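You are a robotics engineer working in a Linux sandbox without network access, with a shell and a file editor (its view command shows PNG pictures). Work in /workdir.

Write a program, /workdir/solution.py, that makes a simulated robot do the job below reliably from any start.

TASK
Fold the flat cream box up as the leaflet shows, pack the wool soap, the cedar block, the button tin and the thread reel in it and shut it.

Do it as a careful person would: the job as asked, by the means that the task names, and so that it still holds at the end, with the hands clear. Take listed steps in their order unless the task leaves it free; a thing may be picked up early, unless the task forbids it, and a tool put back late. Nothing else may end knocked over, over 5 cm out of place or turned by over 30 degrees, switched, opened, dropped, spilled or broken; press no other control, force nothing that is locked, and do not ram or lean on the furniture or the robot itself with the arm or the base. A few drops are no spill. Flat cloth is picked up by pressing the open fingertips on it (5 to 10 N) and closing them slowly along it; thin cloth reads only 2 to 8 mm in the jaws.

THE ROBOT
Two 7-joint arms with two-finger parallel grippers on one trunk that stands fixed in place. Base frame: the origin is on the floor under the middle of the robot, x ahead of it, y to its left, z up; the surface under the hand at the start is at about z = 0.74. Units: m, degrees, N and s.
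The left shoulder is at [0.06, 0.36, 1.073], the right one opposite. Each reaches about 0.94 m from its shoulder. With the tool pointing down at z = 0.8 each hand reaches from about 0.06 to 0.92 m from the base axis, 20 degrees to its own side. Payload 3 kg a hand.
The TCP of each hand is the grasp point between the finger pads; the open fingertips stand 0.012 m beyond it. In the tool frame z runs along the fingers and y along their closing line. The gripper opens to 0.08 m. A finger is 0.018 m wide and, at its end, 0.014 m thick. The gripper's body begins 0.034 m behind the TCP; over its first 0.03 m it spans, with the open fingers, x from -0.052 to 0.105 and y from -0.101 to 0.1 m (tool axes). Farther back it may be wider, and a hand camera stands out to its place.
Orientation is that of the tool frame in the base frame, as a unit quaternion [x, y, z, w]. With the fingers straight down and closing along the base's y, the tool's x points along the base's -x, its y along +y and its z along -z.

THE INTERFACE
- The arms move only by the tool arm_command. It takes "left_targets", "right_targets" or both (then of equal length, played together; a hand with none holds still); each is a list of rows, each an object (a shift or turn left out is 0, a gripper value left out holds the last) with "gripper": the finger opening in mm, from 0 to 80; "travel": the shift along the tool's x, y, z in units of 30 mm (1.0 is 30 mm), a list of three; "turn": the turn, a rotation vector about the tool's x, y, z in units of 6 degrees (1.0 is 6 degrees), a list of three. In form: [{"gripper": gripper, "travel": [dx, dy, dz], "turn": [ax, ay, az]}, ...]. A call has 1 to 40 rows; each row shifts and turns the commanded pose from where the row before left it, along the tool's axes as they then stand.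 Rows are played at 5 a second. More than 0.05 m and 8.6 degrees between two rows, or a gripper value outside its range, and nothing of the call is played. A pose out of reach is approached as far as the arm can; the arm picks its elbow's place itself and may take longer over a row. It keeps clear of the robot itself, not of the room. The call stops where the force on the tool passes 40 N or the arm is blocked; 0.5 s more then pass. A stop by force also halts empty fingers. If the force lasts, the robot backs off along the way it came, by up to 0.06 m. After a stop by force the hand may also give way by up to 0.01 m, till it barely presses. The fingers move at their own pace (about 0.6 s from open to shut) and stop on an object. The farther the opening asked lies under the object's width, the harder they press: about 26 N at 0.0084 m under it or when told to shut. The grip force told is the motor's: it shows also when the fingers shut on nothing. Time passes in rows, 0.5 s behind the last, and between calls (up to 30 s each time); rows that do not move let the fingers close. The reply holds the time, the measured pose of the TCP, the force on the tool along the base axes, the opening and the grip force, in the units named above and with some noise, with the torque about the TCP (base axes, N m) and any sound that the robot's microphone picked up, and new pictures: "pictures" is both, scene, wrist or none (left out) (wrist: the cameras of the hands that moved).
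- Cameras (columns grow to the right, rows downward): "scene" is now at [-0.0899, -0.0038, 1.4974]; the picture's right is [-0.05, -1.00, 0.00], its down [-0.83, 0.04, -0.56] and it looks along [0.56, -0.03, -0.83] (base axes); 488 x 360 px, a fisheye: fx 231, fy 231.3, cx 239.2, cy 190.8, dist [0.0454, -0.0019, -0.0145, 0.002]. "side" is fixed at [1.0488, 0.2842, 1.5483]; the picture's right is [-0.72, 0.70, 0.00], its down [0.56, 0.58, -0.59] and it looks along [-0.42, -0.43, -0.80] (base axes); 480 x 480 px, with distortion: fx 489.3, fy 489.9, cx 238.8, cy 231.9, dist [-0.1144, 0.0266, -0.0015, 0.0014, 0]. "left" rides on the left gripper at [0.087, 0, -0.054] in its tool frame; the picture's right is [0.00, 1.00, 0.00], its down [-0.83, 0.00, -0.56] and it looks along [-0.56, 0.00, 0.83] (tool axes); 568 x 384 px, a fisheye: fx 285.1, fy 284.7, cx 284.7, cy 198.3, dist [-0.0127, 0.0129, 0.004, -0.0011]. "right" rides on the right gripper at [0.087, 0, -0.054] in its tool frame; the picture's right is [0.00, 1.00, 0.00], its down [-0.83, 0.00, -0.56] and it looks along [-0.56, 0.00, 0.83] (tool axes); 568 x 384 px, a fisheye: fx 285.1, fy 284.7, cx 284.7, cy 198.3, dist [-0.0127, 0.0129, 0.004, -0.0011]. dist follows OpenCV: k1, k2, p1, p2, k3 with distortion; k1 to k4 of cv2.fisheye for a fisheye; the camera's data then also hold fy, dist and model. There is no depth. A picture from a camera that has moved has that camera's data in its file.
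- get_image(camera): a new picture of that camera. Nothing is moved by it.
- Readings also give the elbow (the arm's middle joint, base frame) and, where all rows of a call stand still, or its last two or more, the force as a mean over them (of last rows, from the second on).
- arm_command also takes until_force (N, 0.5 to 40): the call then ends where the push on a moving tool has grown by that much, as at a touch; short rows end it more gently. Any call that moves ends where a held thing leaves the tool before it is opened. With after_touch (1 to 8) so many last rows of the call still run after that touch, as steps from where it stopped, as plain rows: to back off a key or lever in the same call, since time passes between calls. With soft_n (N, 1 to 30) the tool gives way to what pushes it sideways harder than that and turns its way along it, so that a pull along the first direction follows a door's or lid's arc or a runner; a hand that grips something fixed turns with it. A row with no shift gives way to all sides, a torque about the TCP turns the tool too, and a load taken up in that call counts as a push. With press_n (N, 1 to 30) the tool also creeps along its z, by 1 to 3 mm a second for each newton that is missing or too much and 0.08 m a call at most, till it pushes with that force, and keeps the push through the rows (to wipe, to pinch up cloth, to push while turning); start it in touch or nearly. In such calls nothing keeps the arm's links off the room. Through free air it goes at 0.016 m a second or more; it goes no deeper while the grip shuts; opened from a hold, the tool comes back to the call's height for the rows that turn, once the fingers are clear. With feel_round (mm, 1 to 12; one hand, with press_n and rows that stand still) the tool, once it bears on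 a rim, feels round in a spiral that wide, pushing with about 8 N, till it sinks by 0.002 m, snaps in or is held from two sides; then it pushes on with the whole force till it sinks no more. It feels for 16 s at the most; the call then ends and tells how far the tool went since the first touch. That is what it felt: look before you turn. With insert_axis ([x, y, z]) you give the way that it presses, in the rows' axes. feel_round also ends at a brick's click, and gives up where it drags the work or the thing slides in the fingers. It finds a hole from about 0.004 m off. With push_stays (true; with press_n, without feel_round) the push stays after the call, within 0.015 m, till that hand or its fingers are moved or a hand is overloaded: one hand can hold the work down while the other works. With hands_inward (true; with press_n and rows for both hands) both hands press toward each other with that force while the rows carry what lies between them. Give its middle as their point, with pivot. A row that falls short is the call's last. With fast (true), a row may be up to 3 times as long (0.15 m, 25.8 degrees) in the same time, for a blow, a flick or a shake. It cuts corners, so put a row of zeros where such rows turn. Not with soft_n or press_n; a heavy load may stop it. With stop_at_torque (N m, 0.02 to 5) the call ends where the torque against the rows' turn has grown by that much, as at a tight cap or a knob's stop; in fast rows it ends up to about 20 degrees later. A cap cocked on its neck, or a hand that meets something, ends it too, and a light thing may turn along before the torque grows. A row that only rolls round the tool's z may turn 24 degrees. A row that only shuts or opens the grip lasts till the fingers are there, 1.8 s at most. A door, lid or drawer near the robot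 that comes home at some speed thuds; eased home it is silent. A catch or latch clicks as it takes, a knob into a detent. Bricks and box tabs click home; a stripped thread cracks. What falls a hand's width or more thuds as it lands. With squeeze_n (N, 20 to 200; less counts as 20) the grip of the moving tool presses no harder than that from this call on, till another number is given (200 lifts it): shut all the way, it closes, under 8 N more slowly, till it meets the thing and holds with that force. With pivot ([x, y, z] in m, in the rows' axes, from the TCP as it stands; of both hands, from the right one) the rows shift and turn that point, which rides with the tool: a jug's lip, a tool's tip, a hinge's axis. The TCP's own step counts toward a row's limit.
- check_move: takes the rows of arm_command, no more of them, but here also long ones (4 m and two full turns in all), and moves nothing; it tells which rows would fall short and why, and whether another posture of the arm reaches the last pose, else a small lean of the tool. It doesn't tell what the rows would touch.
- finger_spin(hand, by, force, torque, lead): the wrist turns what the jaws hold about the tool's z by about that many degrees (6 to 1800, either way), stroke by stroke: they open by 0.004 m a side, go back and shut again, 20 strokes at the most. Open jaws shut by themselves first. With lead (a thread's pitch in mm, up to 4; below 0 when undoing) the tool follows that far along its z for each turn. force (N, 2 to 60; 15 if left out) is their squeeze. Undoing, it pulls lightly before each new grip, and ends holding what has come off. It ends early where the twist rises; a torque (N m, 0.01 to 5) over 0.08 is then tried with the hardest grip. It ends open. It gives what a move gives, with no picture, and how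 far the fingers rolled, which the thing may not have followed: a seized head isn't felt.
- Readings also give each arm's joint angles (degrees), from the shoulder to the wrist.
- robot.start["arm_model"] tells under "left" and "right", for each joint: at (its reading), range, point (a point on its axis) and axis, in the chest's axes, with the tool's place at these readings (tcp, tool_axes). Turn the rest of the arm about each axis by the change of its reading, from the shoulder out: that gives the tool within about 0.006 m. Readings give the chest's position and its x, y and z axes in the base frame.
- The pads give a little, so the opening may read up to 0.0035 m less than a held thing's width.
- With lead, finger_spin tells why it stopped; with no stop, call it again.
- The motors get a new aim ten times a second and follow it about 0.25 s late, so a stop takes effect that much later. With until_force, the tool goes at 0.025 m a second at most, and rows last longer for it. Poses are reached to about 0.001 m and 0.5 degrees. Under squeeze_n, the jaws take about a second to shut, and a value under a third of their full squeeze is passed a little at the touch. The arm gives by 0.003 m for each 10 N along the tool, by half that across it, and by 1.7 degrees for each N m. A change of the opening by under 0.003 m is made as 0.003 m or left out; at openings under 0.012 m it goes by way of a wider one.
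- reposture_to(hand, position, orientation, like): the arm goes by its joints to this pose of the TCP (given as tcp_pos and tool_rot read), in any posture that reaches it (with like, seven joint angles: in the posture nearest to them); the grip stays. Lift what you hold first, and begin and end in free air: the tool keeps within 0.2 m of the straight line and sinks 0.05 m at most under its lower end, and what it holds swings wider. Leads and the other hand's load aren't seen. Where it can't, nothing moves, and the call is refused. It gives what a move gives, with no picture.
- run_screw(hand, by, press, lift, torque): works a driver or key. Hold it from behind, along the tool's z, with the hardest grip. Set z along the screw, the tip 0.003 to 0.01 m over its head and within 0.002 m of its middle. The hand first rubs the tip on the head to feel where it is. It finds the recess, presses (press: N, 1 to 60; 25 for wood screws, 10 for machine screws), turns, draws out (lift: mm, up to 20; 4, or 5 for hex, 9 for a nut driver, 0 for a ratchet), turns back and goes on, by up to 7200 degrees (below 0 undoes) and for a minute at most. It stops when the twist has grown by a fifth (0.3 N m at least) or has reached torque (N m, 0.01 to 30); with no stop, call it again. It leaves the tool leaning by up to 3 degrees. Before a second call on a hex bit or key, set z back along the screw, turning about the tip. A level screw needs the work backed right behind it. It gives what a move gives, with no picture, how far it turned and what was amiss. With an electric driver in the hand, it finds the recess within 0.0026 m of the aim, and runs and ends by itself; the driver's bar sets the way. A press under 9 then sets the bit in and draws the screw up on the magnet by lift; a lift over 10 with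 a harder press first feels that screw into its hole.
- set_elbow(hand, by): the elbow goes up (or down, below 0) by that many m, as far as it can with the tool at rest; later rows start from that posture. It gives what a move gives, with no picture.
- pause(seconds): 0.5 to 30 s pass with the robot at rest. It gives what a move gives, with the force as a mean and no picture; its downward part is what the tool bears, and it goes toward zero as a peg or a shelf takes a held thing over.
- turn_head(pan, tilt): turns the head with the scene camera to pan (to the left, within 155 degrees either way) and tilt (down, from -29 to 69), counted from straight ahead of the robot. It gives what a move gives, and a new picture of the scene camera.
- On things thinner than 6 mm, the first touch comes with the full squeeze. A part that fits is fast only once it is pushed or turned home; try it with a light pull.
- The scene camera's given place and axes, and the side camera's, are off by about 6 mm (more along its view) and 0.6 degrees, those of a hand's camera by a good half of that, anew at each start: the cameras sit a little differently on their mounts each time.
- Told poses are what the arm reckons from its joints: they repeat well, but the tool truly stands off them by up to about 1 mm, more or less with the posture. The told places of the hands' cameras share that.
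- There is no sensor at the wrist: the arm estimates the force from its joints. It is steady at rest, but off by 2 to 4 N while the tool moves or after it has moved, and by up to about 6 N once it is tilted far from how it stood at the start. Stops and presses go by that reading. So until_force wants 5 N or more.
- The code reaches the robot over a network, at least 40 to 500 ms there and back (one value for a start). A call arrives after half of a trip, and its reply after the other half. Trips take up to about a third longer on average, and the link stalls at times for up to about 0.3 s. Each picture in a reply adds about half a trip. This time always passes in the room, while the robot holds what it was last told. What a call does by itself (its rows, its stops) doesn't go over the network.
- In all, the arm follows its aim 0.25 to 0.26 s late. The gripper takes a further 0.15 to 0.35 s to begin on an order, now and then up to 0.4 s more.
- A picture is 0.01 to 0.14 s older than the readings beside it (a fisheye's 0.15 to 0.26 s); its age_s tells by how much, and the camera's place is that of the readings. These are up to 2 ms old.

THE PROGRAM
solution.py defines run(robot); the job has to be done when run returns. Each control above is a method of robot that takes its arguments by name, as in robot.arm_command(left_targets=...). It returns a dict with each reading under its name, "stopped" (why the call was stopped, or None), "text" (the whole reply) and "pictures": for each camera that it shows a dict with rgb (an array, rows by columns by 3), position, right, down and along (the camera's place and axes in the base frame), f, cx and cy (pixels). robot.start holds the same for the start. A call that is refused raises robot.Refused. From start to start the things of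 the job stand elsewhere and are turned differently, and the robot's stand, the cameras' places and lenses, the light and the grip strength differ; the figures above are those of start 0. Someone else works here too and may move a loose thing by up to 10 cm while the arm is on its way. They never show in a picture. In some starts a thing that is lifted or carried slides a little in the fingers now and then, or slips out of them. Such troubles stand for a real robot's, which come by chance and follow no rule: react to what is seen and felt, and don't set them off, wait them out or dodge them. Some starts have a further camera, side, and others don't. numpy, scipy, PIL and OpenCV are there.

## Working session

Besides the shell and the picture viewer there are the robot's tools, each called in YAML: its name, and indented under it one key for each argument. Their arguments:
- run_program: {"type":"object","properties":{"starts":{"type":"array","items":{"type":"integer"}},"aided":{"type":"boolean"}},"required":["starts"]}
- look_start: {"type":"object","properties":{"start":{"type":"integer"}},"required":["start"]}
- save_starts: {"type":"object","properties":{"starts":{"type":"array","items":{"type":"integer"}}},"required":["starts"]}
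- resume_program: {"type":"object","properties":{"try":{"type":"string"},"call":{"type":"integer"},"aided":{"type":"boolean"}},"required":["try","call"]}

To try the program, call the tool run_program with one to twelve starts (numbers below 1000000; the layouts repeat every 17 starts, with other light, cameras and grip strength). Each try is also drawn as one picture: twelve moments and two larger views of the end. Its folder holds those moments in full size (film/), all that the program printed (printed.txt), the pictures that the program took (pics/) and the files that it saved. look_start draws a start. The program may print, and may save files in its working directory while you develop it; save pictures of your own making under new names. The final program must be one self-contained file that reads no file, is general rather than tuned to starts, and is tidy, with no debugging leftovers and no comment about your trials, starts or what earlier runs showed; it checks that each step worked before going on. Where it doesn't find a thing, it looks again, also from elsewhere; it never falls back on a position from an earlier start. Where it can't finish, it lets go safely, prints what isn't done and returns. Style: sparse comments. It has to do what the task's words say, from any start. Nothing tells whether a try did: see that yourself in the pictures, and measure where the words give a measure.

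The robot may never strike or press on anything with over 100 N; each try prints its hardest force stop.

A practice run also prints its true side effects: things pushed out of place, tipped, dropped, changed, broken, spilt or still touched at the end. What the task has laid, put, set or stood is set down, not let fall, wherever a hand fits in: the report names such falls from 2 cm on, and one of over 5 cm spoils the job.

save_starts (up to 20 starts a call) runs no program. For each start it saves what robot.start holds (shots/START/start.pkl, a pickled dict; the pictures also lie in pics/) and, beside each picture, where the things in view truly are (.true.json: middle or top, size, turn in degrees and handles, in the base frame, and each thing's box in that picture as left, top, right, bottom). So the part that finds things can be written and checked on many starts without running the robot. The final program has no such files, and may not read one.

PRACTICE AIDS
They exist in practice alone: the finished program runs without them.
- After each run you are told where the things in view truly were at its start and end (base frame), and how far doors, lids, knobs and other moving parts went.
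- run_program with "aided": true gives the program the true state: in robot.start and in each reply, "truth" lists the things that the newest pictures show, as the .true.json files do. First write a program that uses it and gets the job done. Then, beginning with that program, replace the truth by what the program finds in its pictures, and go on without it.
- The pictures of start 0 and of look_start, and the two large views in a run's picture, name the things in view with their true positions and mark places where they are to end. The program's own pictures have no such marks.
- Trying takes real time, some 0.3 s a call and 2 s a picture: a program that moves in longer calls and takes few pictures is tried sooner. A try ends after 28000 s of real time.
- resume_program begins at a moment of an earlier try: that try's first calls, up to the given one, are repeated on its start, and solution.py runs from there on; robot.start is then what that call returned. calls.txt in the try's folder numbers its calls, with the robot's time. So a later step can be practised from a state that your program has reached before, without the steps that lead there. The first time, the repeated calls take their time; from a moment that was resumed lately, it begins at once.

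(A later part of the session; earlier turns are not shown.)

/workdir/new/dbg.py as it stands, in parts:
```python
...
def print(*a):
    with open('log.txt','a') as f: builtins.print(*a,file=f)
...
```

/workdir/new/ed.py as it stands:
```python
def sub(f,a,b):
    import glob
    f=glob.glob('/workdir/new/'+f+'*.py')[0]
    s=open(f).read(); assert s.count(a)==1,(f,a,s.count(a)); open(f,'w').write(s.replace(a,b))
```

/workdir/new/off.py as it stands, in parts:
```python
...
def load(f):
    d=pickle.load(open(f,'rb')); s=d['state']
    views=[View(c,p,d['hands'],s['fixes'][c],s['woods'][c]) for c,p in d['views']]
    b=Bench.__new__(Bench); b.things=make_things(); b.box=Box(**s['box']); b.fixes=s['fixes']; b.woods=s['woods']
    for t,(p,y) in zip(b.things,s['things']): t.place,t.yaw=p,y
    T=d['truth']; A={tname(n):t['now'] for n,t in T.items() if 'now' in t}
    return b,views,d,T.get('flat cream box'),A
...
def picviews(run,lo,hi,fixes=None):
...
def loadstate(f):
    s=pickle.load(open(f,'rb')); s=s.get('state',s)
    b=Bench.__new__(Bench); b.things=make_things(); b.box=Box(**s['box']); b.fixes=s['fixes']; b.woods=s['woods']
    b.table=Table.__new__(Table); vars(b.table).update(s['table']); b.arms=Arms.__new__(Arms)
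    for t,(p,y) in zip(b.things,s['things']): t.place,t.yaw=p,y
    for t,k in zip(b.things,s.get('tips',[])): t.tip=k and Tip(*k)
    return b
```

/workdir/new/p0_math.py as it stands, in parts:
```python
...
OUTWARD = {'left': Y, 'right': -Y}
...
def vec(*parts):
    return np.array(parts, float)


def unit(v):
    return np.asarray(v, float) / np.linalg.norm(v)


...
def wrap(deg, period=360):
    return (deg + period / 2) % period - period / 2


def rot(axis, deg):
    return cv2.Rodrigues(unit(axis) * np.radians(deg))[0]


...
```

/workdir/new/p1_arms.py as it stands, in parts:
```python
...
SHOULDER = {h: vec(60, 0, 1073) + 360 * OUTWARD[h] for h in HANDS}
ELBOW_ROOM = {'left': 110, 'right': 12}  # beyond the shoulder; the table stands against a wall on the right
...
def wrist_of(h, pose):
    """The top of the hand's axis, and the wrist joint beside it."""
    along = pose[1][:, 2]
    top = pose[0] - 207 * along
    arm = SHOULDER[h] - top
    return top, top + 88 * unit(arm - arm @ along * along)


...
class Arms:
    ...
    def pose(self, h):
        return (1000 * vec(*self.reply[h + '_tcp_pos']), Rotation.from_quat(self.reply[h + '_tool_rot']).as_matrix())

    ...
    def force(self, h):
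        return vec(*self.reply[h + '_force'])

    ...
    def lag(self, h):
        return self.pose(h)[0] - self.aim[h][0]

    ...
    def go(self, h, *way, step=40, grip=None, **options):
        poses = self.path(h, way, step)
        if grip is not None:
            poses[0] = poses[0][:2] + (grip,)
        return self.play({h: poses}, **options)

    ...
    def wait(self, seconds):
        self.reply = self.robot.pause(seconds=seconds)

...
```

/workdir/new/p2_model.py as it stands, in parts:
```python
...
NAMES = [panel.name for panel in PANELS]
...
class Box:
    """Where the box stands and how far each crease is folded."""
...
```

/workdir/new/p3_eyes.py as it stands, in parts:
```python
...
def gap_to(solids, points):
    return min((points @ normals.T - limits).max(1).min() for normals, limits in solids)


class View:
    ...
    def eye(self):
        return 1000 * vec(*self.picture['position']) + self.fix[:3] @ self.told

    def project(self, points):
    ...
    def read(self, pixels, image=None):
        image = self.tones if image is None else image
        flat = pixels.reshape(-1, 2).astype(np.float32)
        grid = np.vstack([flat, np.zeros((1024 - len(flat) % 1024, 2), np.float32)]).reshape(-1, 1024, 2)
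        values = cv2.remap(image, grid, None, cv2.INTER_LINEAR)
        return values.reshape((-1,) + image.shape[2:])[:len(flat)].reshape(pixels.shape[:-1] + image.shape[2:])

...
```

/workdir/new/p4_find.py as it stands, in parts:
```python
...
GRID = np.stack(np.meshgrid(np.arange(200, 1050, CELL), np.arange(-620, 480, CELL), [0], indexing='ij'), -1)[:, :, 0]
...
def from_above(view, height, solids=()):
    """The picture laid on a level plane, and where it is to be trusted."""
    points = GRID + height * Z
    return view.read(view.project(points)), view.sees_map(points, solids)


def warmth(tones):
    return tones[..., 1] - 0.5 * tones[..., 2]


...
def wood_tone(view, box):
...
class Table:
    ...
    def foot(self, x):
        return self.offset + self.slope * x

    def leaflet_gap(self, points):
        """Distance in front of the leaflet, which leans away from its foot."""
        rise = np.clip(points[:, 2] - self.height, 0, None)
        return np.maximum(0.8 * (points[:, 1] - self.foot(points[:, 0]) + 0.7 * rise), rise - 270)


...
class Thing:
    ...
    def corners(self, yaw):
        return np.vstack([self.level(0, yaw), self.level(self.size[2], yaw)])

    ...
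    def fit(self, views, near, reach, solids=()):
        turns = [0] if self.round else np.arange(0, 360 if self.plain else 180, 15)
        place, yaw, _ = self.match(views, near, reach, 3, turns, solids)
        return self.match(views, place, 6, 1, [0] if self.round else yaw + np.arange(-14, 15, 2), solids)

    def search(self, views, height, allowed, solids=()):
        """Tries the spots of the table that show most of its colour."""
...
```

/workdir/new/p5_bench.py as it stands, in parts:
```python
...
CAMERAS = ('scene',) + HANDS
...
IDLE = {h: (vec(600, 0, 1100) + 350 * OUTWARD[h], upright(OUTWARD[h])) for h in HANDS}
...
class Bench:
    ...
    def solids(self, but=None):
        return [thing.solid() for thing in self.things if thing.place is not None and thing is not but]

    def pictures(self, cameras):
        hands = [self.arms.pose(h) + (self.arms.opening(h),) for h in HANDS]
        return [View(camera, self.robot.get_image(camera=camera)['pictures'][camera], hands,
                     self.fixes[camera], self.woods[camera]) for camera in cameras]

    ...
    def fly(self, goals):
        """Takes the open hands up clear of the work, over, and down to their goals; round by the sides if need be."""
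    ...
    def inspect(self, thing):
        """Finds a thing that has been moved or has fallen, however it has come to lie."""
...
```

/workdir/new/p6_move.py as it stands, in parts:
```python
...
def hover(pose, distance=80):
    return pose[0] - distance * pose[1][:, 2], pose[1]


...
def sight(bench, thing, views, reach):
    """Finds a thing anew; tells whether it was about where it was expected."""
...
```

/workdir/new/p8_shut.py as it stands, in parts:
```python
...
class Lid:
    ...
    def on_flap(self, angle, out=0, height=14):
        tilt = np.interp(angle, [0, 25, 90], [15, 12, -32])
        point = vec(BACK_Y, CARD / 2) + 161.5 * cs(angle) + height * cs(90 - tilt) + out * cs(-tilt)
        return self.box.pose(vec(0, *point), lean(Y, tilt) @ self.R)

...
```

View /workdir/runs/118_start67/film.png

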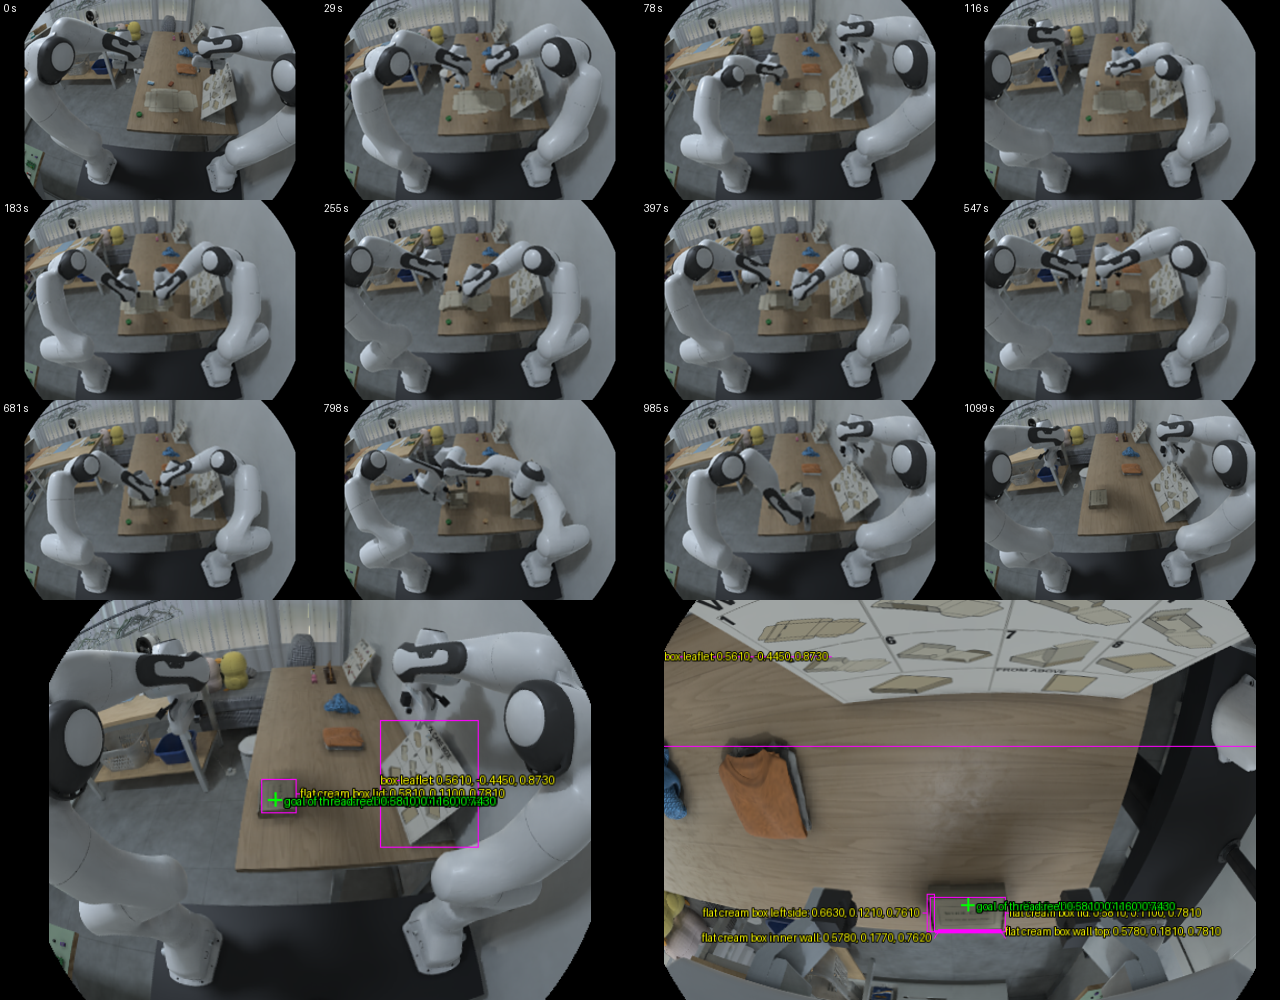

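```bash
cd /workdir/new; cat > o9.py <<'E'
from off import *
from PIL import Image
b=loadstate('/workdir/runs/118_start66/state_628.pkl')
vs,_=picviews('118_start66',600,900,b.fixes)
th=b.things[3]; ims=[]
for v in vs:
    v.wood=b.woods[v.camera]
    if v.camera=='left' and np.linalg.norm(v.eye-th.place)<230:
        r=th.fit([v],th.place,110,b.solids(th)+b.box.solids()); print(v.eye,r[0]-th.place,r[2], th.fit([v],th.place,9,b.solids(th)+b.box.solids()))
        ims.append(v.picture['rgb'])
Image.fromarray(np.hstack(ims[:2])).save('/tmp/a.png')
E
python3 o9.py
```

```text
[795.4 -84.6 913.3] [ 99. -66.   0.] -0.076091245 (array([757. , -85.2, 740.1]), 0, np.float32(0.022836175))
[ 791.2 -101.2  913.4] [ 63. -75.   0.] -0.04822485 (array([758. , -86.2, 740.1]), 0, np.float32(0.042368542))
[790.2 -99.7 913. ] [ 78. -33.   0.] -0.027881434 (array([757. , -90.2, 740.1]), 0, np.float32(0.006791235))
[ 791.4 -100.8  913.2] [ 72. -57.   0.] -0.061591912 (array([759. , -84.2, 740.1]), 0, np.float32(0.02007975))
[790.8 -99.5 913.9] [ 60. -78.   0.] -0.045378268 (array([756. , -92.2, 740.1]), 0, np.float32(0.006536676))
[794.8 -82.1 913.9] [ 99. -66.   0.] -0.064722754 (array([757. , -85.2, 740.1]), 0, np.float32(0.0063394173))
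[ 790.6 -100.3  912.9] [ 69. -51.   0.] -0.030303907 (array([758. , -87.2, 740.1]), 0, np.float32(0.015937384))
[790.9 -99.8 913.5] [ 69. -60.   0.] -0.048539028 (array([757. , -89.2, 740.1]), 0, np.float32(0.016592883))
```

View /tmp/a.png

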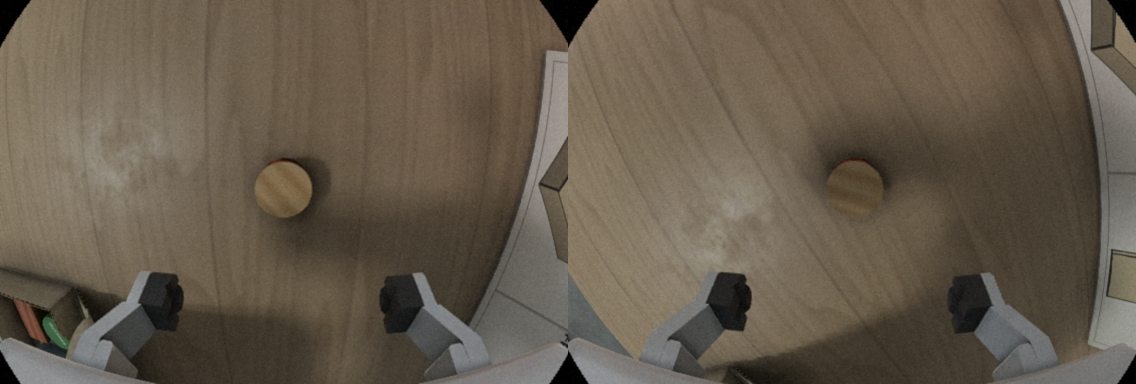

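```bash
cd /workdir/new; python3 - <<'E'
from ed import sub
sub('p6',"""    solids = bench.solids(thing) + bench.box.solids()
    place, yaw, quality = thing.fit(views, thing.place, reach, solids)
    if quality < thing.sure or np.linalg.norm(place - thing.place) > 14 or abs(wrap(yaw - thing.yaw, 180)) > 18:
        bench.inspect(thing)
        return False
    thing.place, thing.yaw = place, thing.yaw + wrap(yaw - thing.yaw, 180)
    return True
""","""    def unmoved():
        thing.yaw = yaw + wrap(thing.yaw - yaw, 180) * (not thing.round)
        return np.linalg.norm(thing.place - place) < 14 and abs(thing.yaw - yaw) < 18

    place, yaw = thing.place, thing.yaw
    thing.place, thing.yaw, quality = thing.fit(views, place, reach, bench.solids(thing) + bench.box.solids())
    if quality > thing.sure and unmoved():
        return True
    thing.place, thing.yaw = place, yaw
    bench.inspect(thing)
    return not thing.tip and unmoved()
""")
sub('p6',"""    arms, h = bench.arms, grasp.hand
    bench.fly({**IDLE, h: hover(grasp.pose(thing.place, thing.yaw))})
    thing.snags.append(arms.aim[h][1][:, 0])
    if not thing.tip and not sight(bench, thing, bench.pictures([h]), 110):
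        return
""","""    arms, h, above = bench.arms, grasp.hand, hover(grasp.pose(thing.place, thing.yaw))
    thing.snags.append(above[1][:, 0])
    bench.fly({**IDLE, h: above})
    if not thing.tip and not sight(bench, thing, bench.pictures([h]), 110):
        return
    if np.linalg.norm(arms.aim[h][0] - above[0]) > 10:
        bench.fly({**IDLE, h: above})
""")
sub('p8',"""        arms.go(h, *map(self.on_flap, np.linspace(start, 70, 18)))
        top = 70
        with contextlib.suppress(OutOfReach):
            while top < 90:
                arms.go(h, self.on_flap(top + 4))
                top += 4
        arms.wait(8)
        arms.go(h, *map(self.on_flap, range(top - 4, 47, -4)))
""","""        arms.go(h, *map(self.on_flap, np.linspace(start, 80, 20)))
        arms.wait(15)
        arms.go(h, *map(self.on_flap, np.linspace(76, 50, 7)))
""")
sub('p1',"""        for leg in np.array_split(range(n), (n + 3) // 4):
""","""        leaning = max(np.linalg.norm(poses[-1][1][:, 2] - self.aim[h][1][:, 2]) for h, poses in paths.items())
        for leg in np.array_split(range(n), min(n, int(max(n / 5, np.degrees(leaning) / 8)) + 1)):
""")
sub('dbg',"""            for t in rep.get('truth') or []: s.T""","""            for t in rep.get('truth') or []:
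                o=s.T.get(t['name'])
                if o and 'cream box' not in t['name'] and t['name'] not in ('wool soap','cedar block','button tin','thread reel') and np.linalg.norm(vec(*t['centre'])-o['centre'])>0.0025: print('   MOVED',s.n,t['name'],o['centre'],t['centre'])
            if rep.get('stopped') and 'until_force' in a: builtins.print(s.n,'TOUCH',rep['stopped'][:140],file=open('trace.txt','a'))
            for t in rep.get('truth') or []: s.T""")
s=open('sm').read().replace("""            if float(m[2])<0.6: s+=' ag'+m[2]""","""            if float(m[2])<0.3: cur+=[m[1]+'?']*(cur[-1:]!=[m[1]+'?']); continue
            if float(m[2])<0.58: s+=' ag'+m[2]""").replace("s=re.sub(r' (rim|inner)=-?\\d\\b(?!\\()','',s)","s=re.sub(r' (rim|inner)=\\S+| flap=\\d+\\(8.\\)| [RL]side=8[0-3]','',s)"); open('sm','w').write(s)
E
cat > extra.py <<'E'
def probe(b):
    a=b.arms; h='right'; top=a.aim[h]; start=hover(top,-45)
    print(a.reply['right_joint angles'])
    for k in range(2):
        print(a.go(h,start,step=5,until_force=12),a.reply['text'][:300],a.reply['right_joint angles']); a.go(h,top,step=15)
    for k in range(1,10):
        a.go(h,hover(top,-5*k)); print(k,a.force(h),a.reply['right_torque'],a.lag(h))
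    b.pictures(CAMERAS)
STAGES=[probe]
E
./bld 118_start66 391 probe probe
```

```text
(no output)
```

resume_program:
  try: "118_start66"
  call: 399
  aided: true

```text
start 66: the program ran to its end; ended at 757 s after 14 calls; force stops 0; side effects: none; picture: runs/119_start66/film.png
truly, at the start (base frame, m): flat cream box middle [0.684, 0.075, 0.741], turned 160.0 degrees; wool soap middle [0.853, -0.043, 0.749], turned 25.0 degrees; flat cream box inside top [0.683, 0.074, 0.743], turned 160.0 degrees; cedar block middle [0.878, 0.155, 0.749], turned -126.0 degrees; button tin middle [0.482, 0.121, 0.749], turned -70.0 degrees; thread reel middle [0.478, -0.025, 0.75], turned 47.0 degrees; flat cream box lid flap middle [0.601, -0.154, 0.741], turned to 0.0 degrees (shut 90.0, open 0.0); flat cream box lid middle [0.627, -0.082, 0.741], turned to -0.0 degrees (shut 90.0, open 0.0); box leaflet middle [0.641, -0.35, 0.873], turned 168.0 degrees; flat cream box right lid wing middle [0.54, -0.053, 0.741], turned to 0.0 degrees (shut 90.0, open 0.0); flat cream box left lid wing middle [0.712, -0.115, 0.741], turned to 0.0 degrees (shut 90.0, open 0.0); flat cream box right front ear middle [0.619, 0.192, 0.741], turned to -0.0 degrees (shut 90.0, open 0.0); flat cream box right side middle [0.589, 0.11, 0.741], turned to 0.0 degrees (shut 90.0, open 0.0); flat cream box back wall middle [0.655, -0.006, 0.741], turned to -0.0 degrees (shut 90.0, open 0.0); flat cream box right back ear middle [0.56, 0.029, 0.741], turned to 0.0 degrees (shut 90.0, open 0.0); flat cream box left back ear middle [0.75, -0.039, 0.741], turned to 0.0 degrees (shut 90.0, open 0.0)
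truly, at the end (base frame, m): flat cream box middle [0.582, 0.172, 0.741], turned 179.0 degrees; wool soap middle [0.853, -0.043, 0.749], turned 25.0 degrees; flat cream box inside top [0.582, 0.171, 0.743], turned 179.0 degrees; cedar block middle [0.878, 0.155, 0.749], turned -126.0 degrees; button tin middle [0.436, -0.083, 0.749], turned -70.0 degrees; thread reel middle [0.759, -0.085, 0.75], turned 46.0 degrees; flat cream box left lid wing middle [0.655, 0.036, 0.82], turned to 97.7 degrees (shut 90.0, open 0.0); folded white t-shirt middle [1.058, -0.198, 0.75], turned 179.0 degrees; folded orange t-shirt middle [1.064, -0.192, 0.77], turned -179.0 degrees; flat cream box left back ear middle [0.641, 0.107, 0.761], turned to 88.2 degrees (shut 90.0, open 0.0); flat cream box lid middle [0.579, 0.03, 0.807], turned to 2.5 degrees (shut 90.0, open 0.0); flat cream box left side middle [0.664, 0.171, 0.761], turned to 88.4 degrees (shut 90.0, open 0.0); flat cream box lid flap middle [0.579, -0.017, 0.863], turned to 45.0 degrees (shut 90.0, open 0.0); flat cream box back wall middle [0.581, 0.091, 0.754], turned to 39.4 degrees (shut 90.0, open 0.0); flat cream box wall top middle [0.583, 0.236, 0.781], turned to 81.9 degrees (shut 90.0, open 0.0); flat cream box left front ear middle [0.641, 0.235, 0.762], turned to 89.5 degrees (shut 90.0, open 0.0)
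truly, parts that move: flat cream box lid flap turns from 90 (shut) to 0 (open) degrees: 0 at the start, 0 to 97.1 on the way, 45 at the end; flat cream box lid turns from 90 (shut) to 0 (open) degrees: -0 at the start, -0 to 14.6 on the way, 2.5 at the end; flat cream box right lid wing turns from 90 (shut) to 0 (open) degrees: 0 at the start, 0 to 160.5 on the way, 95.8 at the end; flat cream box left lid wing turns from 90 (shut) to 0 (open) degrees: 0 at the start, 0 to 163.4 on the way, 97.7 at the end; flat cream box right front ear turns from 90 (shut) to 0 (open) degrees: -0 at the start, -54.8 to 157.7 on the way, 89.5 at the end; flat cream box right side turns from 90 (shut) to 0 (open) degrees: 0 at the start, 0 to 153.2 on the way, 91 at the end; flat cream box back wall turns from 90 (shut) to 0 (open) degrees: -0 at the start, -0.1 to 39.4 on the way, 39.4 at the end; flat cream box right back ear turns from 90 (shut) to 0 (open) degrees: 0 at the start, -54.7 to 154.1 on the way, 88.7 at the end
```

```bash
cd /workdir/runs; cat $(ls -dt * | head -1)/log.txt; ls $(ls -dt * | head -1)/pics | tail -8
```

```text
[1.9, 67.6, 26.7, 68.4, -43.7, 22.5, -162.0]
True clock: 742.5
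left_tcp_pos: [0.5998, 0.3501, 1.1004]
left_tool_rot: [0.708, 0.706, -0.001, 0.001]
left_force: [-0.4, -1.3, 0.7]
left_torque: [-0.05, 0.0, 0.09]
left_opening: 0.0799
left_finger_force: 0.1
left_joint angles: [-42.3, -3.5, 42.5, 117.2, 2.7, 65.4, -91.0]
left_elbow: [0.1279, 0.3469, 1.39 [4.3, 73.0, 26.9, 59.9, -42.7, 24.4, -164.4]
True clock: 746.3
left_tcp_pos: [0.5995, 0.3506, 1.1004]
left_tool_rot: [0.707, 0.707, 0.0, 0.001]
left_force: [-0.3, -1.3, 0.3]
left_torque: [0.2, -0.11, -0.08]
left_opening: 0.0799
left_finger_force: 0.0
left_joint angles: [-42.3, -3.5, 42.5, 117.2, 2.7, 65.4, -91.0]
left_elbow: [0.1279, 0.3469, 1.3921 [4.9, 76.1, 27.1, 56.0, -42.2, 25.0, -166.0]
1 [-1.8 -3.2 -2.2] [0.26, -0.25, -0.2] [-0.7 -0.6 -2.3]
2 [-1.5 -2.7 -3.9] [0.28, -0.27, -0.18] [-0.9 -0.8 -1.9]
3 [-1.5 -3.1 -3. ] [0.32, -0.2, -0.08] [-0.9 -0.8 -1.8]
4 [-1.1 -3.  -4. ] [0.26, -0.24, 0.03] [-0.4 -0.7 -2.4]
5 [-2.2 -3.5 -3.5] [0.32, -0.45, -0.1] [-0.7 -0.6 -2.7]
6 [-0.9 -3.2 -2.7] [0.2, -0.22, -0.1] [-0.6 -1.  -2.2]
7 [-2.6 -3.1 -4.3] [0.38, -0.32, -0.09] [-0.7 -1.1 -1.9]
8 [-1.9 -1.8 -3.3] [0.13, -0.12, -0.16] [ 0.2 -0.8  1.6]
   STOP 405 stopped in row 1 (right hand): the arm was blocked (forearm on something outside); the commanded pose is now t
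<run_path>.Failed: stopped in row 1 (right hand): the arm was blocked (forearm on something outside); the commanded pose is now the measured one ['drive', 'probe', 'go', 'play', 'play']ls: cannot access '119_start66/pics': No such file or directory
```

```bash
cd /workdir/new; cat > o9.py <<'E'
from off import *
s=pickle.load(open('/workdir/runs/118_start66/state_391.pkl','rb')); box=Box(**s['box']); b=loadstate('/workdir/runs/118_start66/state_391.pkl')
for h,q in (('right',[4.9, 76.1, 27.1, 56.0, -42.2, 25.0, -166.0]),):
    model, R, t = s['model'][h], np.eye(3), np.zeros(3)
    for axis, point, turn in zip(model['axis'], model['point'], vec(*q) - model['at']):
        a=R@axis; p=R@point+t; P=1000*p+1073*Z; print(np.round(a,2).tolist(),P,b.table.leaflet_gap(P[None]),gap_to(box.solids(),P[None]))
        S = rot(a, turn); R, t = S @ R, S @ (t - p) + p
    print('tcp',1000*(R@model['tcp']+t)+1073*Z)
print(box.corners()[NAMES.index('flap')],b.table.foot(vec(400,600,800)))
E
python3 o9.py; ls ../runs/119_start66/film; python3 -c "
from PIL import Image
im=Image.open('/workdir/runs/119_start66/film.png'); im.crop((0,400,1280,1000)).save('/tmp/a.png')"
```

```text
[0.0, 0.0, 1.0] [  60. -360. 1073.] [63.] 430.61211743602905
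[-0.09, 1.0, 0.0] [  60. -360. 1073.] [63.] 430.61211743602905
[0.97, 0.08, 0.24] [ 365.6 -333.8 1148.9] [138.9] 309.7614591809234
[-0.19, 0.88, 0.44] [ 380.  -294.8 1077.6] [102.6] 272.79983843989237
[0.69, 0.44, -0.58] [ 701.3 -142.8  910.3] [189.4] 115.67068959055894
[-0.61, 0.78, -0.13] [ 701.3 -142.8  910.3] [189.4] 115.67068959055894
[0.45, 0.21, -0.87] [806.9 -68.7 859.9] [239.8] 144.64754992381302
tcp [852.2 -47.9 773.3]
[[508.  -17.1 849.7]
 [519.7 -18.1 880.3]
 [639.7 -19.3 880.3]
 [651.4 -18.6 849.7]] [-191.3 -237.1 -283. ]
00_0s.png
01_38s.png
02_60s.png
03_96s.png
04_136s.png
05_172s.png
06_247s.png
07_316s.png
08_437s.png
09_605s.png
10_671s.png
11_757s.png
```

View /tmp/a.png

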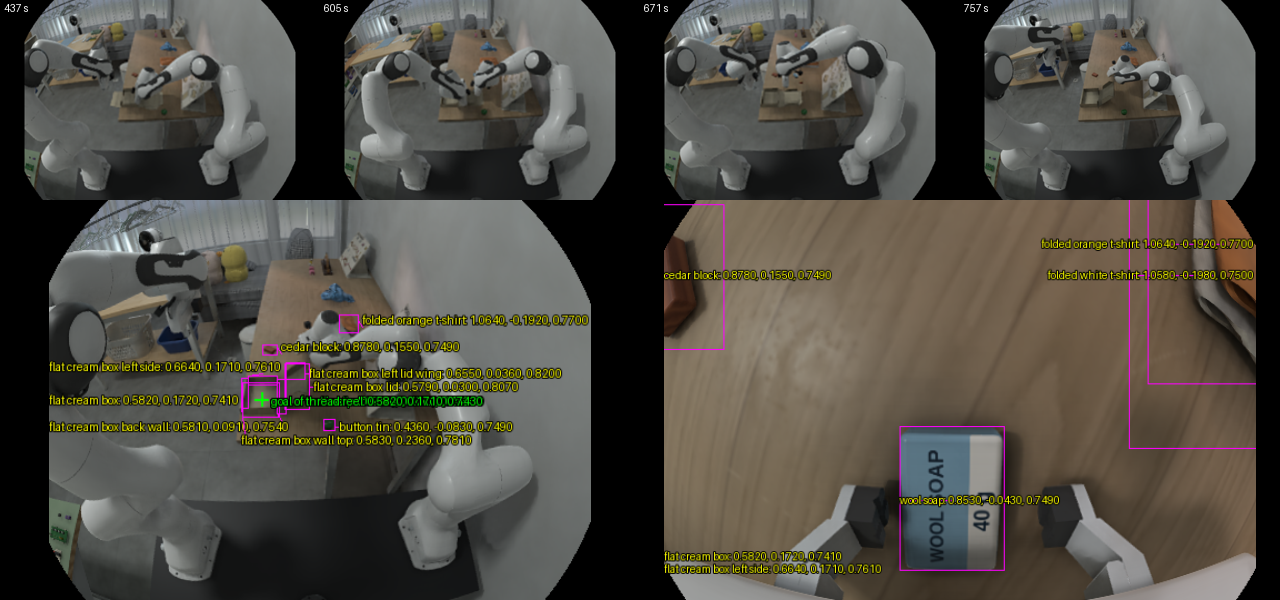

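```bash
cd /workdir/new; cp extra.plain extra.py; python3 - <<'E'
from ed import sub
sub('p1',"""    \"\"\"Points on the underside of the wrist and the forearm.\"\"\"
    top, wrist = wrist_of(h, pose)
    back = unit(SHOULDER[h] - wrist)
    return [middle + aside * unit(np.cross(back, Z)) - 60 * Z for aside in (-85, -40, 0, 40, 85)
            for middle in [top] + [wrist + s * (back + 0.25 * Z) for s in (-40, 0, 45, 90, 140)]]
""","""    \"\"\"Points on the underside of the wrist, the forearm and the raised elbow.\"\"\"
    top, wrist = wrist_of(h, pose)
    span, back = np.linalg.norm(SHOULDER[h] - wrist), unit(SHOULDER[h] - wrist)
    inward, along = unit(np.cross(Z, back)) * OUTWARD[h][1], (FOREARM ** 2 - UPPER_ARM ** 2 + span ** 2) / (2 * span)
    elbow = wrist + along * back + np.sqrt(max(FOREARM ** 2 - along ** 2, 0)) * Z
    forearm = [wrist + s * (back + 0.25 * Z) for s in (-40, 0, 45, 90, 140)]
    return ([middle + aside * inward - 60 * Z for aside in (-85, -40, 0, 40, 85) for middle in [top] + forearm]
            + [middle + 120 * inward - 35 * Z for middle in forearm[1:4]] + [elbow - 115 * inward - 80 * Z])
""")
sub('p1',"""FINGER = 12.8
""","""FINGER = 12.8
UPPER_ARM, FOREARM = 327, 393
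""")
sub('p1',"""                if self.elbow(h) @ OUTWARD[h] > ELBOW_ROOM[h]:""","""                if self.elbow(h) @ OUTWARD[h] > ELBOW_ROOM[h] or h == 'right' and self.elbow(h)[2] < 110:""")
sub('p1',"""# beyond the shoulder; the table stands against a wall on the right""","""# beyond the shoulder; on the right are the leaflet and a wall""")
E
cat o8.py; cat > o9.py <<'E'
from off import *
from PIL import Image
ims=[]
for run,n in (('118_start59',40),('103_start52',None)):
    n=n or re.search(r'## survey call (\d+)',open(f'/workdir/runs/{run}/log.txt').read())[1]
    b=loadstate(f'/workdir/runs/{run}/state_{n}.pkl')
    vs,_=picviews(run,1,14,b.fixes); v=[v for v in vs if v.camera=='scene'][-1]
    tones,seen=from_above(v,740); off=cv2.blur(tones,(2,2))-wood_tone(v,b.box)
    rgb=v.read(v.project(GRID+740*Z),v.picture['rgb'].astype(np.float32))
    wood=(warmth(off) > -0.085) & (warmth(off) < 0.15) & (off[..., 0] > -1)
    ims.append(np.hstack([rgb*1.4,np.dstack([np.clip(128+warmth(off)*600,0,255)]*3),np.dstack([wood*255]*3)])[::-1,::-1]); print(warmth(wood_tone(v,b.box)))
Image.fromarray(np.clip(np.vstack(ims),0,255).astype(np.uint8)).resize((1237,639)).save('/tmp/a.png')
E
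python3 o9.py
```

```text
exec(open('off.py').read())
import time
def carry(bench,thing,goal,yaw,grasp,way): thing.place,thing.yaw,thing.tip=goal,yaw*(not thing.round),None; LOG.append((thing.name[-4:],grasp.hand[0],int(grasp.turn),grasp.tilt,goal[:2].round(),round(yaw)))
for f in sys.argv[1:]:
    b=loadstate(f); LOG=[]; t0=time.time()
    for t in b.things:
        for i in range(6):
            if is_packed(b.box,t): break
            pack_thing(b,t)
    print(f,round(time.time()-t0),work_place(b).origin[:2],[l for l in LOG])
0.36754578
0.2829898
```

View /tmp/a.png

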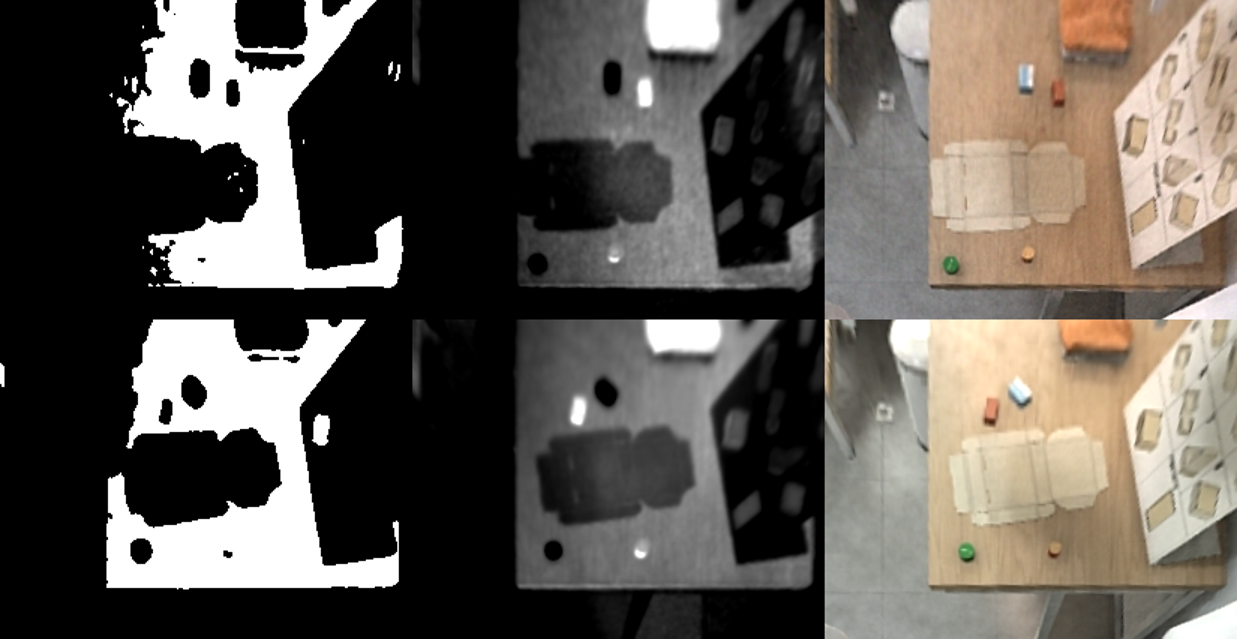

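```bash
cd /workdir/new && cp extra.plain extra.py && ./bld && wc -l p*.py && cat p4_find.py
```

```text
   74 p0_math.py
  215 p1_arms.py
  130 p2_model.py
  168 p3_eyes.py
  263 p4_find.py
  202 p5_bench.py
  240 p6_move.py
  314 p7_fold.py
  208 p8_shut.py
 1814 total
# ---------------------------------------------------------------- finding things

CELL = 4.0
GRID = np.stack(np.meshgrid(np.arange(200, 1050, CELL), np.arange(-620, 480, CELL), [0], indexing='ij'), -1)[:, :, 0]


def cell_of(points):
    return np.round((np.asarray(points)[..., :2] - GRID[0, 0, :2]) / CELL).astype(int)


def paint(polygons, shape=GRID.shape[:2], origin=GRID[0, 0, :2]):
    mask = np.zeros(shape, np.uint8)
    for corners in polygons:
        cv2.fillConvexPoly(mask, cv2.convexHull(np.round((corners[:, :2] - origin) / CELL * 8).astype(np.int32)[:, ::-1]), 1, shift=3)
    return mask


def cast(eye, points, height):
    return eye + (points - eye) * (eye[2] - height) / (eye[2] - points[:, 2:])


def distance_from(mask):
    return CELL * cv2.distanceTransform(1 - mask.astype(np.uint8), cv2.DIST_L2, 5)


def from_above(view, height, solids=()):
    """The picture laid on a level plane, and where it is to be trusted."""
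    points = GRID + height * Z
    return view.read(view.project(points)), view.sees_map(points, solids)


def warmth(tones):
    return tones[..., 1] - 0.5 * tones[..., 2]


def box_guesses(view, box, yaws, reach=330):
    """Poses of the box at which its outline best parts pale card from warm wood."""
    height = box.origin[2]
    tones, seen = from_above(view, height)
    middle = seen & (np.abs(GRID[..., :2] - box.origin[:2]).max(-1) < 230)
    wood = warmth(view.wood) if view.wood.any() else np.percentile(warmth(tones)[middle], 80)
    warm = np.where(seen, np.clip((warmth(tones) - wood) / 0.12 + 0.5, -0.5, 0.5), 0).astype(np.float32)
    rated = []
    for yaw in yaws:
        turned = box.but(turn=yaw - box.yaw)
        centre = turned.world(55 * Y)
        inside = paint([cast(view.eye, corners, height) - centre for corners in turned.corners()], (121, 121), -60 * CELL)
        ring = (distance_from(inside) < 14) & (inside == 0)
        rim = (distance_from(1 - inside) < 14) & (inside > 0)
        score = cv2.filter2D(warm, -1, (ring / ring.sum() - rim / rim.sum()).astype(np.float32))
        score[np.abs(GRID[..., :2] - centre[:2]).max(-1) > reach] = -1
        k = np.unravel_index(score.argmax(), score.shape)
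        rated.append((score[k], turned.but(GRID[k] + height * Z - centre)))
    guesses = []
    for _, guess in sorted(rated, key=lambda pair: -pair[0]):
        if all(abs(wrap(guess.yaw - other.yaw)) > 20 for other in guesses):
            guesses.append(guess)
    return guesses[:3]


def wood_tone(view, box):
    tones, seen = from_above(view, box.origin[2], solids=box.solids())
    gap = distance_from(paint(box.corners()))
    tones = tones[seen & (gap > 8) & (gap < 90)]
    if len(tones) < 50:
        return None
    return np.median(tones[warmth(tones) > np.percentile(warmth(tones), 40)], 0)


class Table:
    """The bare part of the table: its near edge, its left edge and the foot of the leaflet."""

    def __init__(self, view, box, covered):
        self.height = box.origin[2]
        tones, seen = from_above(view, self.height)
        off = cv2.blur(tones, (2, 2)) - wood_tone(view, box)
        wood = (warmth(off) > -0.085) & (warmth(off) < 0.15) & (off[..., 0] > -1)
        bare = cv2.morphologyEx((wood | covered).astype(np.uint8), cv2.MORPH_OPEN, np.ones((3, 3)))
        labels = cv2.connectedComponents(bare, connectivity=4)[1]
        bare = labels == labels[tuple(cell_of(box.origin))]
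        bare = cv2.morphologyEx(bare.astype(np.uint8), cv2.MORPH_CLOSE, np.ones((3, 3))) > 0
        xs, ys = GRID[:, 0, 0], GRID[0, :, 1]
        beside = (ys > box.origin[1] - 200) & (ys < box.origin[1] + 50)
        self.near = np.median(xs[bare[:, beside].argmax(0)])
        rows = (xs > self.near + 30) & (xs < 950)
        self.left = np.percentile(ys[::-1][bare[rows, ::-1].argmax(1)], 30)
        rows = (xs > self.near + 140) & (xs < self.near + 470)
        stops = ~bare[rows] & (ys < self.left - 350)
        x, y = xs[rows], ys[::-1][stops[:, ::-1].argmax(1)]
        i, j = np.triu_indices(len(x), 15)
        self.slope = np.median((y[j] - y[i]) / (x[j] - x[i]))
        self.offset = np.median(y - self.slope * x)
        on_top = (GRID[..., 0] > self.near + 12) & (GRID[..., 1] < self.left - 12)
        self.free = distance_from(on_top & ~bare)
        self.top = on_top & (GRID[..., 1] > self.foot(GRID[..., 0]))

    def foot(self, x):
        return self.offset + self.slope * x

    def leaflet_gap(self, points):
        """Distance in front of the leaflet, which leans away from its foot."""
        rise = np.clip(points[:, 2] - self.height, 0, None)
        return np.maximum(0.8 * (points[:, 1] - self.foot(points[:, 0]) + 0.7 * rise), rise - 270)


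Tip = collections.namedtuple('Tip', 'turn angle middle')


def tipped_axes(yaw, turn, angle):
    """The axes of a thing that leans by angle toward the bearing turn from its length."""
    return Rotation.from_euler('ZYZ', np.transpose([yaw + turn, angle, -turn]), degrees=True).as_matrix()


class Thing:
    """One of the things to pack; its colour is rated against the wood, and a share of its top lacks it."""

    def __init__(self, name, size, is_round, plain, slot, colour):
        self.name, self.size, self.round, self.plain, self.colour = name, vec(*size), is_round, plain, colour
        self.slot, self.place, self.yaw, self.tip = vec(*slot, CARD), None, 0.0, None
        self.sure = 0.16 if plain == 1 else 0.42
        self.snags, self.stations = [], []

    @property
    def radius(self):
        return self.size[0] / 2 if self.round else np.linalg.norm(self.size[:2]) / 2

    def rate(self, tones):
        return self.colour(tones[..., 1], tones[..., 2])

    def level(self, height, yaw, share=1):
        ring = cs(np.arange(0, 360, 18)).T if self.round else vec((1, -1), (-1, -1), (-1, 2 * share - 1), (1, 2 * share - 1))
        return np.c_[ring * self.size[:2] / 2, np.full(len(ring), height)] @ rot(Z, yaw).T

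    def corners(self, yaw):
        return np.vstack([self.level(0, yaw), self.level(self.size[2], yaw)])

    def body(self):
        """Its corners as it lies, from the spot under its middle."""
        if not self.tip:
            return self.corners(self.yaw)
        return (self.corners(0) - self.size * Z / 2) @ tipped_axes(self.yaw, *self.tip[:2]).T + self.tip.middle * Z

    def skin(self):
        """Points 4 mm apart on the coloured part of its surface, about its middle, and their normals."""
        half = self.size / 2
        xs, ys, zs = (np.linspace(2 - h, h - 2, round(h / 2)) for h in half)
        if self.round:
            rim = [(half[0] * out, out) for out in cs(np.arange(0, 360, np.degrees(4 / half[0]))).T]
        else:
            rim = [((s * half[0], y), (s, 0)) for s in SIDES for y in ys] + [((x, s * half[1]), (0, s)) for s in SIDES for x in xs]
        faces = [((*point, z), (*out, 0)) for point, out in rim for z in zs]
        faces += [((x, y, s * half[2]), s * Z) for s, plain in ((1, self.plain), (-1, int(self.plain))) for x in xs for y in ys
                  if np.hypot(x, y) < self.radius and y > (2 * plain - 1) * half[1]]
        return np.array(faces).swapaxes(0, 1)

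    def solid(self):
        sides = cs(self.yaw + np.arange(0, 360, 45 if self.round else 90)).T
        normals = np.vstack([np.c_[sides, np.zeros(len(sides))], Z])
        return normals, ((self.body() + self.place) @ normals.T).max(0)

    def template(self, eye, yaw, cell):
        """Its coloured part less its surroundings, and its plain part, as cast from the eye on the level of its middle."""
        def shadow(points):
            fine = paint([cast(eye, points, self.size[2] / 2) * 3 * CELL / cell], (3 * n, 3 * n), -CELL * (3 * n - 1) / 2)
            return fine.reshape(n, 3, n, 3).mean((1, 3))

        n = 2 * int(64 / cell) + 1
        whole = shadow(self.corners(yaw))
        coloured = whole * (1 - shadow(self.level(self.size[2], yaw, self.plain))) if self.plain else whole
        around = cv2.dilate(whole, cv2.getStructuringElement(cv2.MORPH_ELLIPSE, (2 * int(7 / cell) + 1,) * 2)) - coloured
        parts = coloured / (coloured.sum() + 1) - around / around.sum(), (whole - coloured) / whole.sum()
        return np.float32(parts), coloured.sum() * cell ** 2

    def match(self, views, near, reach, cell, yaws, solids=()):
        """The best place and yaw within reach of near, and how well the best view bears them out."""
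        steps = cell * np.arange(-int(reach / cell) - int(64 / cell), int(reach / cell) + int(64 / cell) + 1)
        points = near + np.stack(np.meshgrid(steps, steps, self.size[2] / 2, indexing='ij'), -1)[:, :, 0]
        scores, hints, weights = [], [], []
        for view in views:
            tones = view.read(view.project(points))
            glare = ramp(tones[..., 0], 5.3, 5.45)
            seen = view.sees_map(points, solids)
            rating = np.float32((np.maximum(self.rate(tones - view.wood), glare / 2) - 0.5) * seen)
            pale = np.float32(ramp(-warmth(tones - view.wood), 0.04, 0.16) * seen * (not self.round))
            templates = [self.template(view.eye - near, yaw, cell) for yaw in yaws]
            scores.append([cv2.matchTemplate(rating, parts[0], cv2.TM_CCORR) for parts, _ in templates])
            hints.append([cv2.matchTemplate(pale, parts[1], cv2.TM_CCORR) for parts, _ in templates])
            weights.append(templates[0][1] * (view.eye - near)[2] / np.linalg.norm(view.eye - near) ** 3)
        total = np.tensordot(weights, scores + 0.6 * np.array(hints), 1)
        k, i, j = np.unravel_index(total.argmax(), total.shape)
        return near + cell * (vec(i, j, 0) - int(reach / cell) * (X + Y)), yaws[k], max(score[k][i, j] for score in scores)

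    def fit(self, views, near, reach, solids=()):
        turns = [0] if self.round else np.arange(0, 360 if self.plain else 180, 15)
        place, yaw, _ = self.match(views, near, reach, 3, turns, solids)
        return self.match(views, place, 6, 1, [0] if self.round else yaw + np.arange(-14, 15, 2), solids)

    def search(self, views, height, allowed, solids=()):
        """Tries the spots of the table that show most of its colour."""
        total, seen_by = 0, 0.01
        for view in views:
            tones, seen = from_above(view, height + self.size[2] / 2, solids=solids)
            rating = self.rate(tones - view.wood) * seen
            total = total + cv2.blur(rating, (7, 7)) - 1.3 * cv2.blur(rating, (31, 31))
            seen_by = seen_by + seen
        total, found = total / seen_by * allowed, []
        for _ in range(4):
            near = GRID[np.unravel_index(total.argmax(), total.shape)] + height * Z
            total[np.linalg.norm(GRID[..., :2] - near[:2], axis=2) < 45] = 0
            found.append(self.fit(views, near, 27, solids))
        return max(found, key=lambda guess: guess[2])

    def fit_tipped(self, views, near, solids):
        """Place, yaw and tip, in any attitude, at which its surface covers most of its colour, and the share that does."""
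        def lie(x, y, gap, yaw, turn, angle):
            R = tipped_axes(yaw, turn, angle)
            return R, np.transpose([x, y, np.maximum(gap, 0) - (R @ corners.T)[..., 2, :].min(-1)])

        def cover(guesses):
            R, middle = lie(*guesses)
            places, facing = points @ R.swapaxes(1, 2) + middle[:, None], normals @ R.swapaxes(1, 2)
            cell = tuple(np.moveaxis(np.clip(np.round((places - space[0, 0, 0]) / 4), 0, 39).astype(int), -1, 0))
            coloured = whole = 0
            for view, rating, seen in zip(views, ratings, sights):
                toward = view.eye - near - places
                area = np.maximum((facing * toward).sum(2), 0) / np.linalg.norm(toward, axis=2) ** 3 * seen[cell]
                coloured = coloured + (area * view.read(view.project(near + places), rating)).sum(1)
                whole = whole + area.sum(1)
            return (0.2 + self.sure / 2) * whole - coloured, coloured / (whole + 1e-4)

        def solve(gap, turn, angles):
            bounds = (-40, 40), (-40, 40), (-10, gap), (0, 360), (turn, turn), angles
            return differential_evolution(lambda guesses: cover(guesses)[0], bounds, strategy='rand1bin', maxiter=80, popsize=12,
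                                          tol=0, seed=0, polish=False, vectorized=True, updating='deferred')

        (points, normals), corners = self.skin(), self.corners(0) - self.size * Z / 2
        space = np.moveaxis(4 * np.indices((40, 40, 40)), 0, -1) + (-78, -78, 4)
        ratings = [np.float32(self.rate(view.tones - view.wood)) for view in views]
        sights = [view.sees(near + space.reshape(-1, 3), solids).reshape(space.shape[:3]) for view in views]
        flat = [solve(6, 0, angles) for angles in ((0, 1), (179, 180))]
        free = [solve(45, turn, (-180, 180)) for turn in ([0] if self.round else [0, 90])]
        best = min([(1.06 * run.fun, *run.x) for run in flat] + [(run.fun, *run.x) for run in free])[1:]
        (R, middle), (gap, yaw, turn, angle) = lie(*best), best[2:]
        propped = gap_to(solids, near + middle + points @ R.T) < 6
        tipped = abs(wrap(angle, 180)) > (12 if propped else 30) or propped and gap > 10
        return near + middle * (1, 1, 0), yaw, Tip(int(turn), angle, middle[2]) if tipped else None, cover(vec(best).T)[1][0]


def ramp(value, low, high):
    return np.clip((value - low) / (high - low), 0, 1)


def make_things():
    return [Thing('wool soap', (56, 36, 19), False, 0.33, (36, -9),
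                  lambda red, blue: ramp(-red, 0.19, 0.28) * ramp(blue, 0.13, 0.22)),
            Thing('cedar block', (55, 32, 18), False, 0, (-36, -12),
                  lambda red, blue: ramp(red, 0.12, 0.22) * ramp(-red, -0.6, -0.48) * ramp(blue + 0.4 * red, -0.08, -0.02)),
            Thing('button tin', (42, 42, 18), True, 0, (-31, 33),
                  lambda red, blue: ramp(-red, 0.15, 0.25) * ramp(-red - blue, 0.15, 0.3)),
            Thing('thread reel', (32, 32, 21), True, 1, (32, 35),
                  lambda red, blue: ramp(red, 0.35, 0.6) * ramp(blue, -0.2, -0.1))]
```

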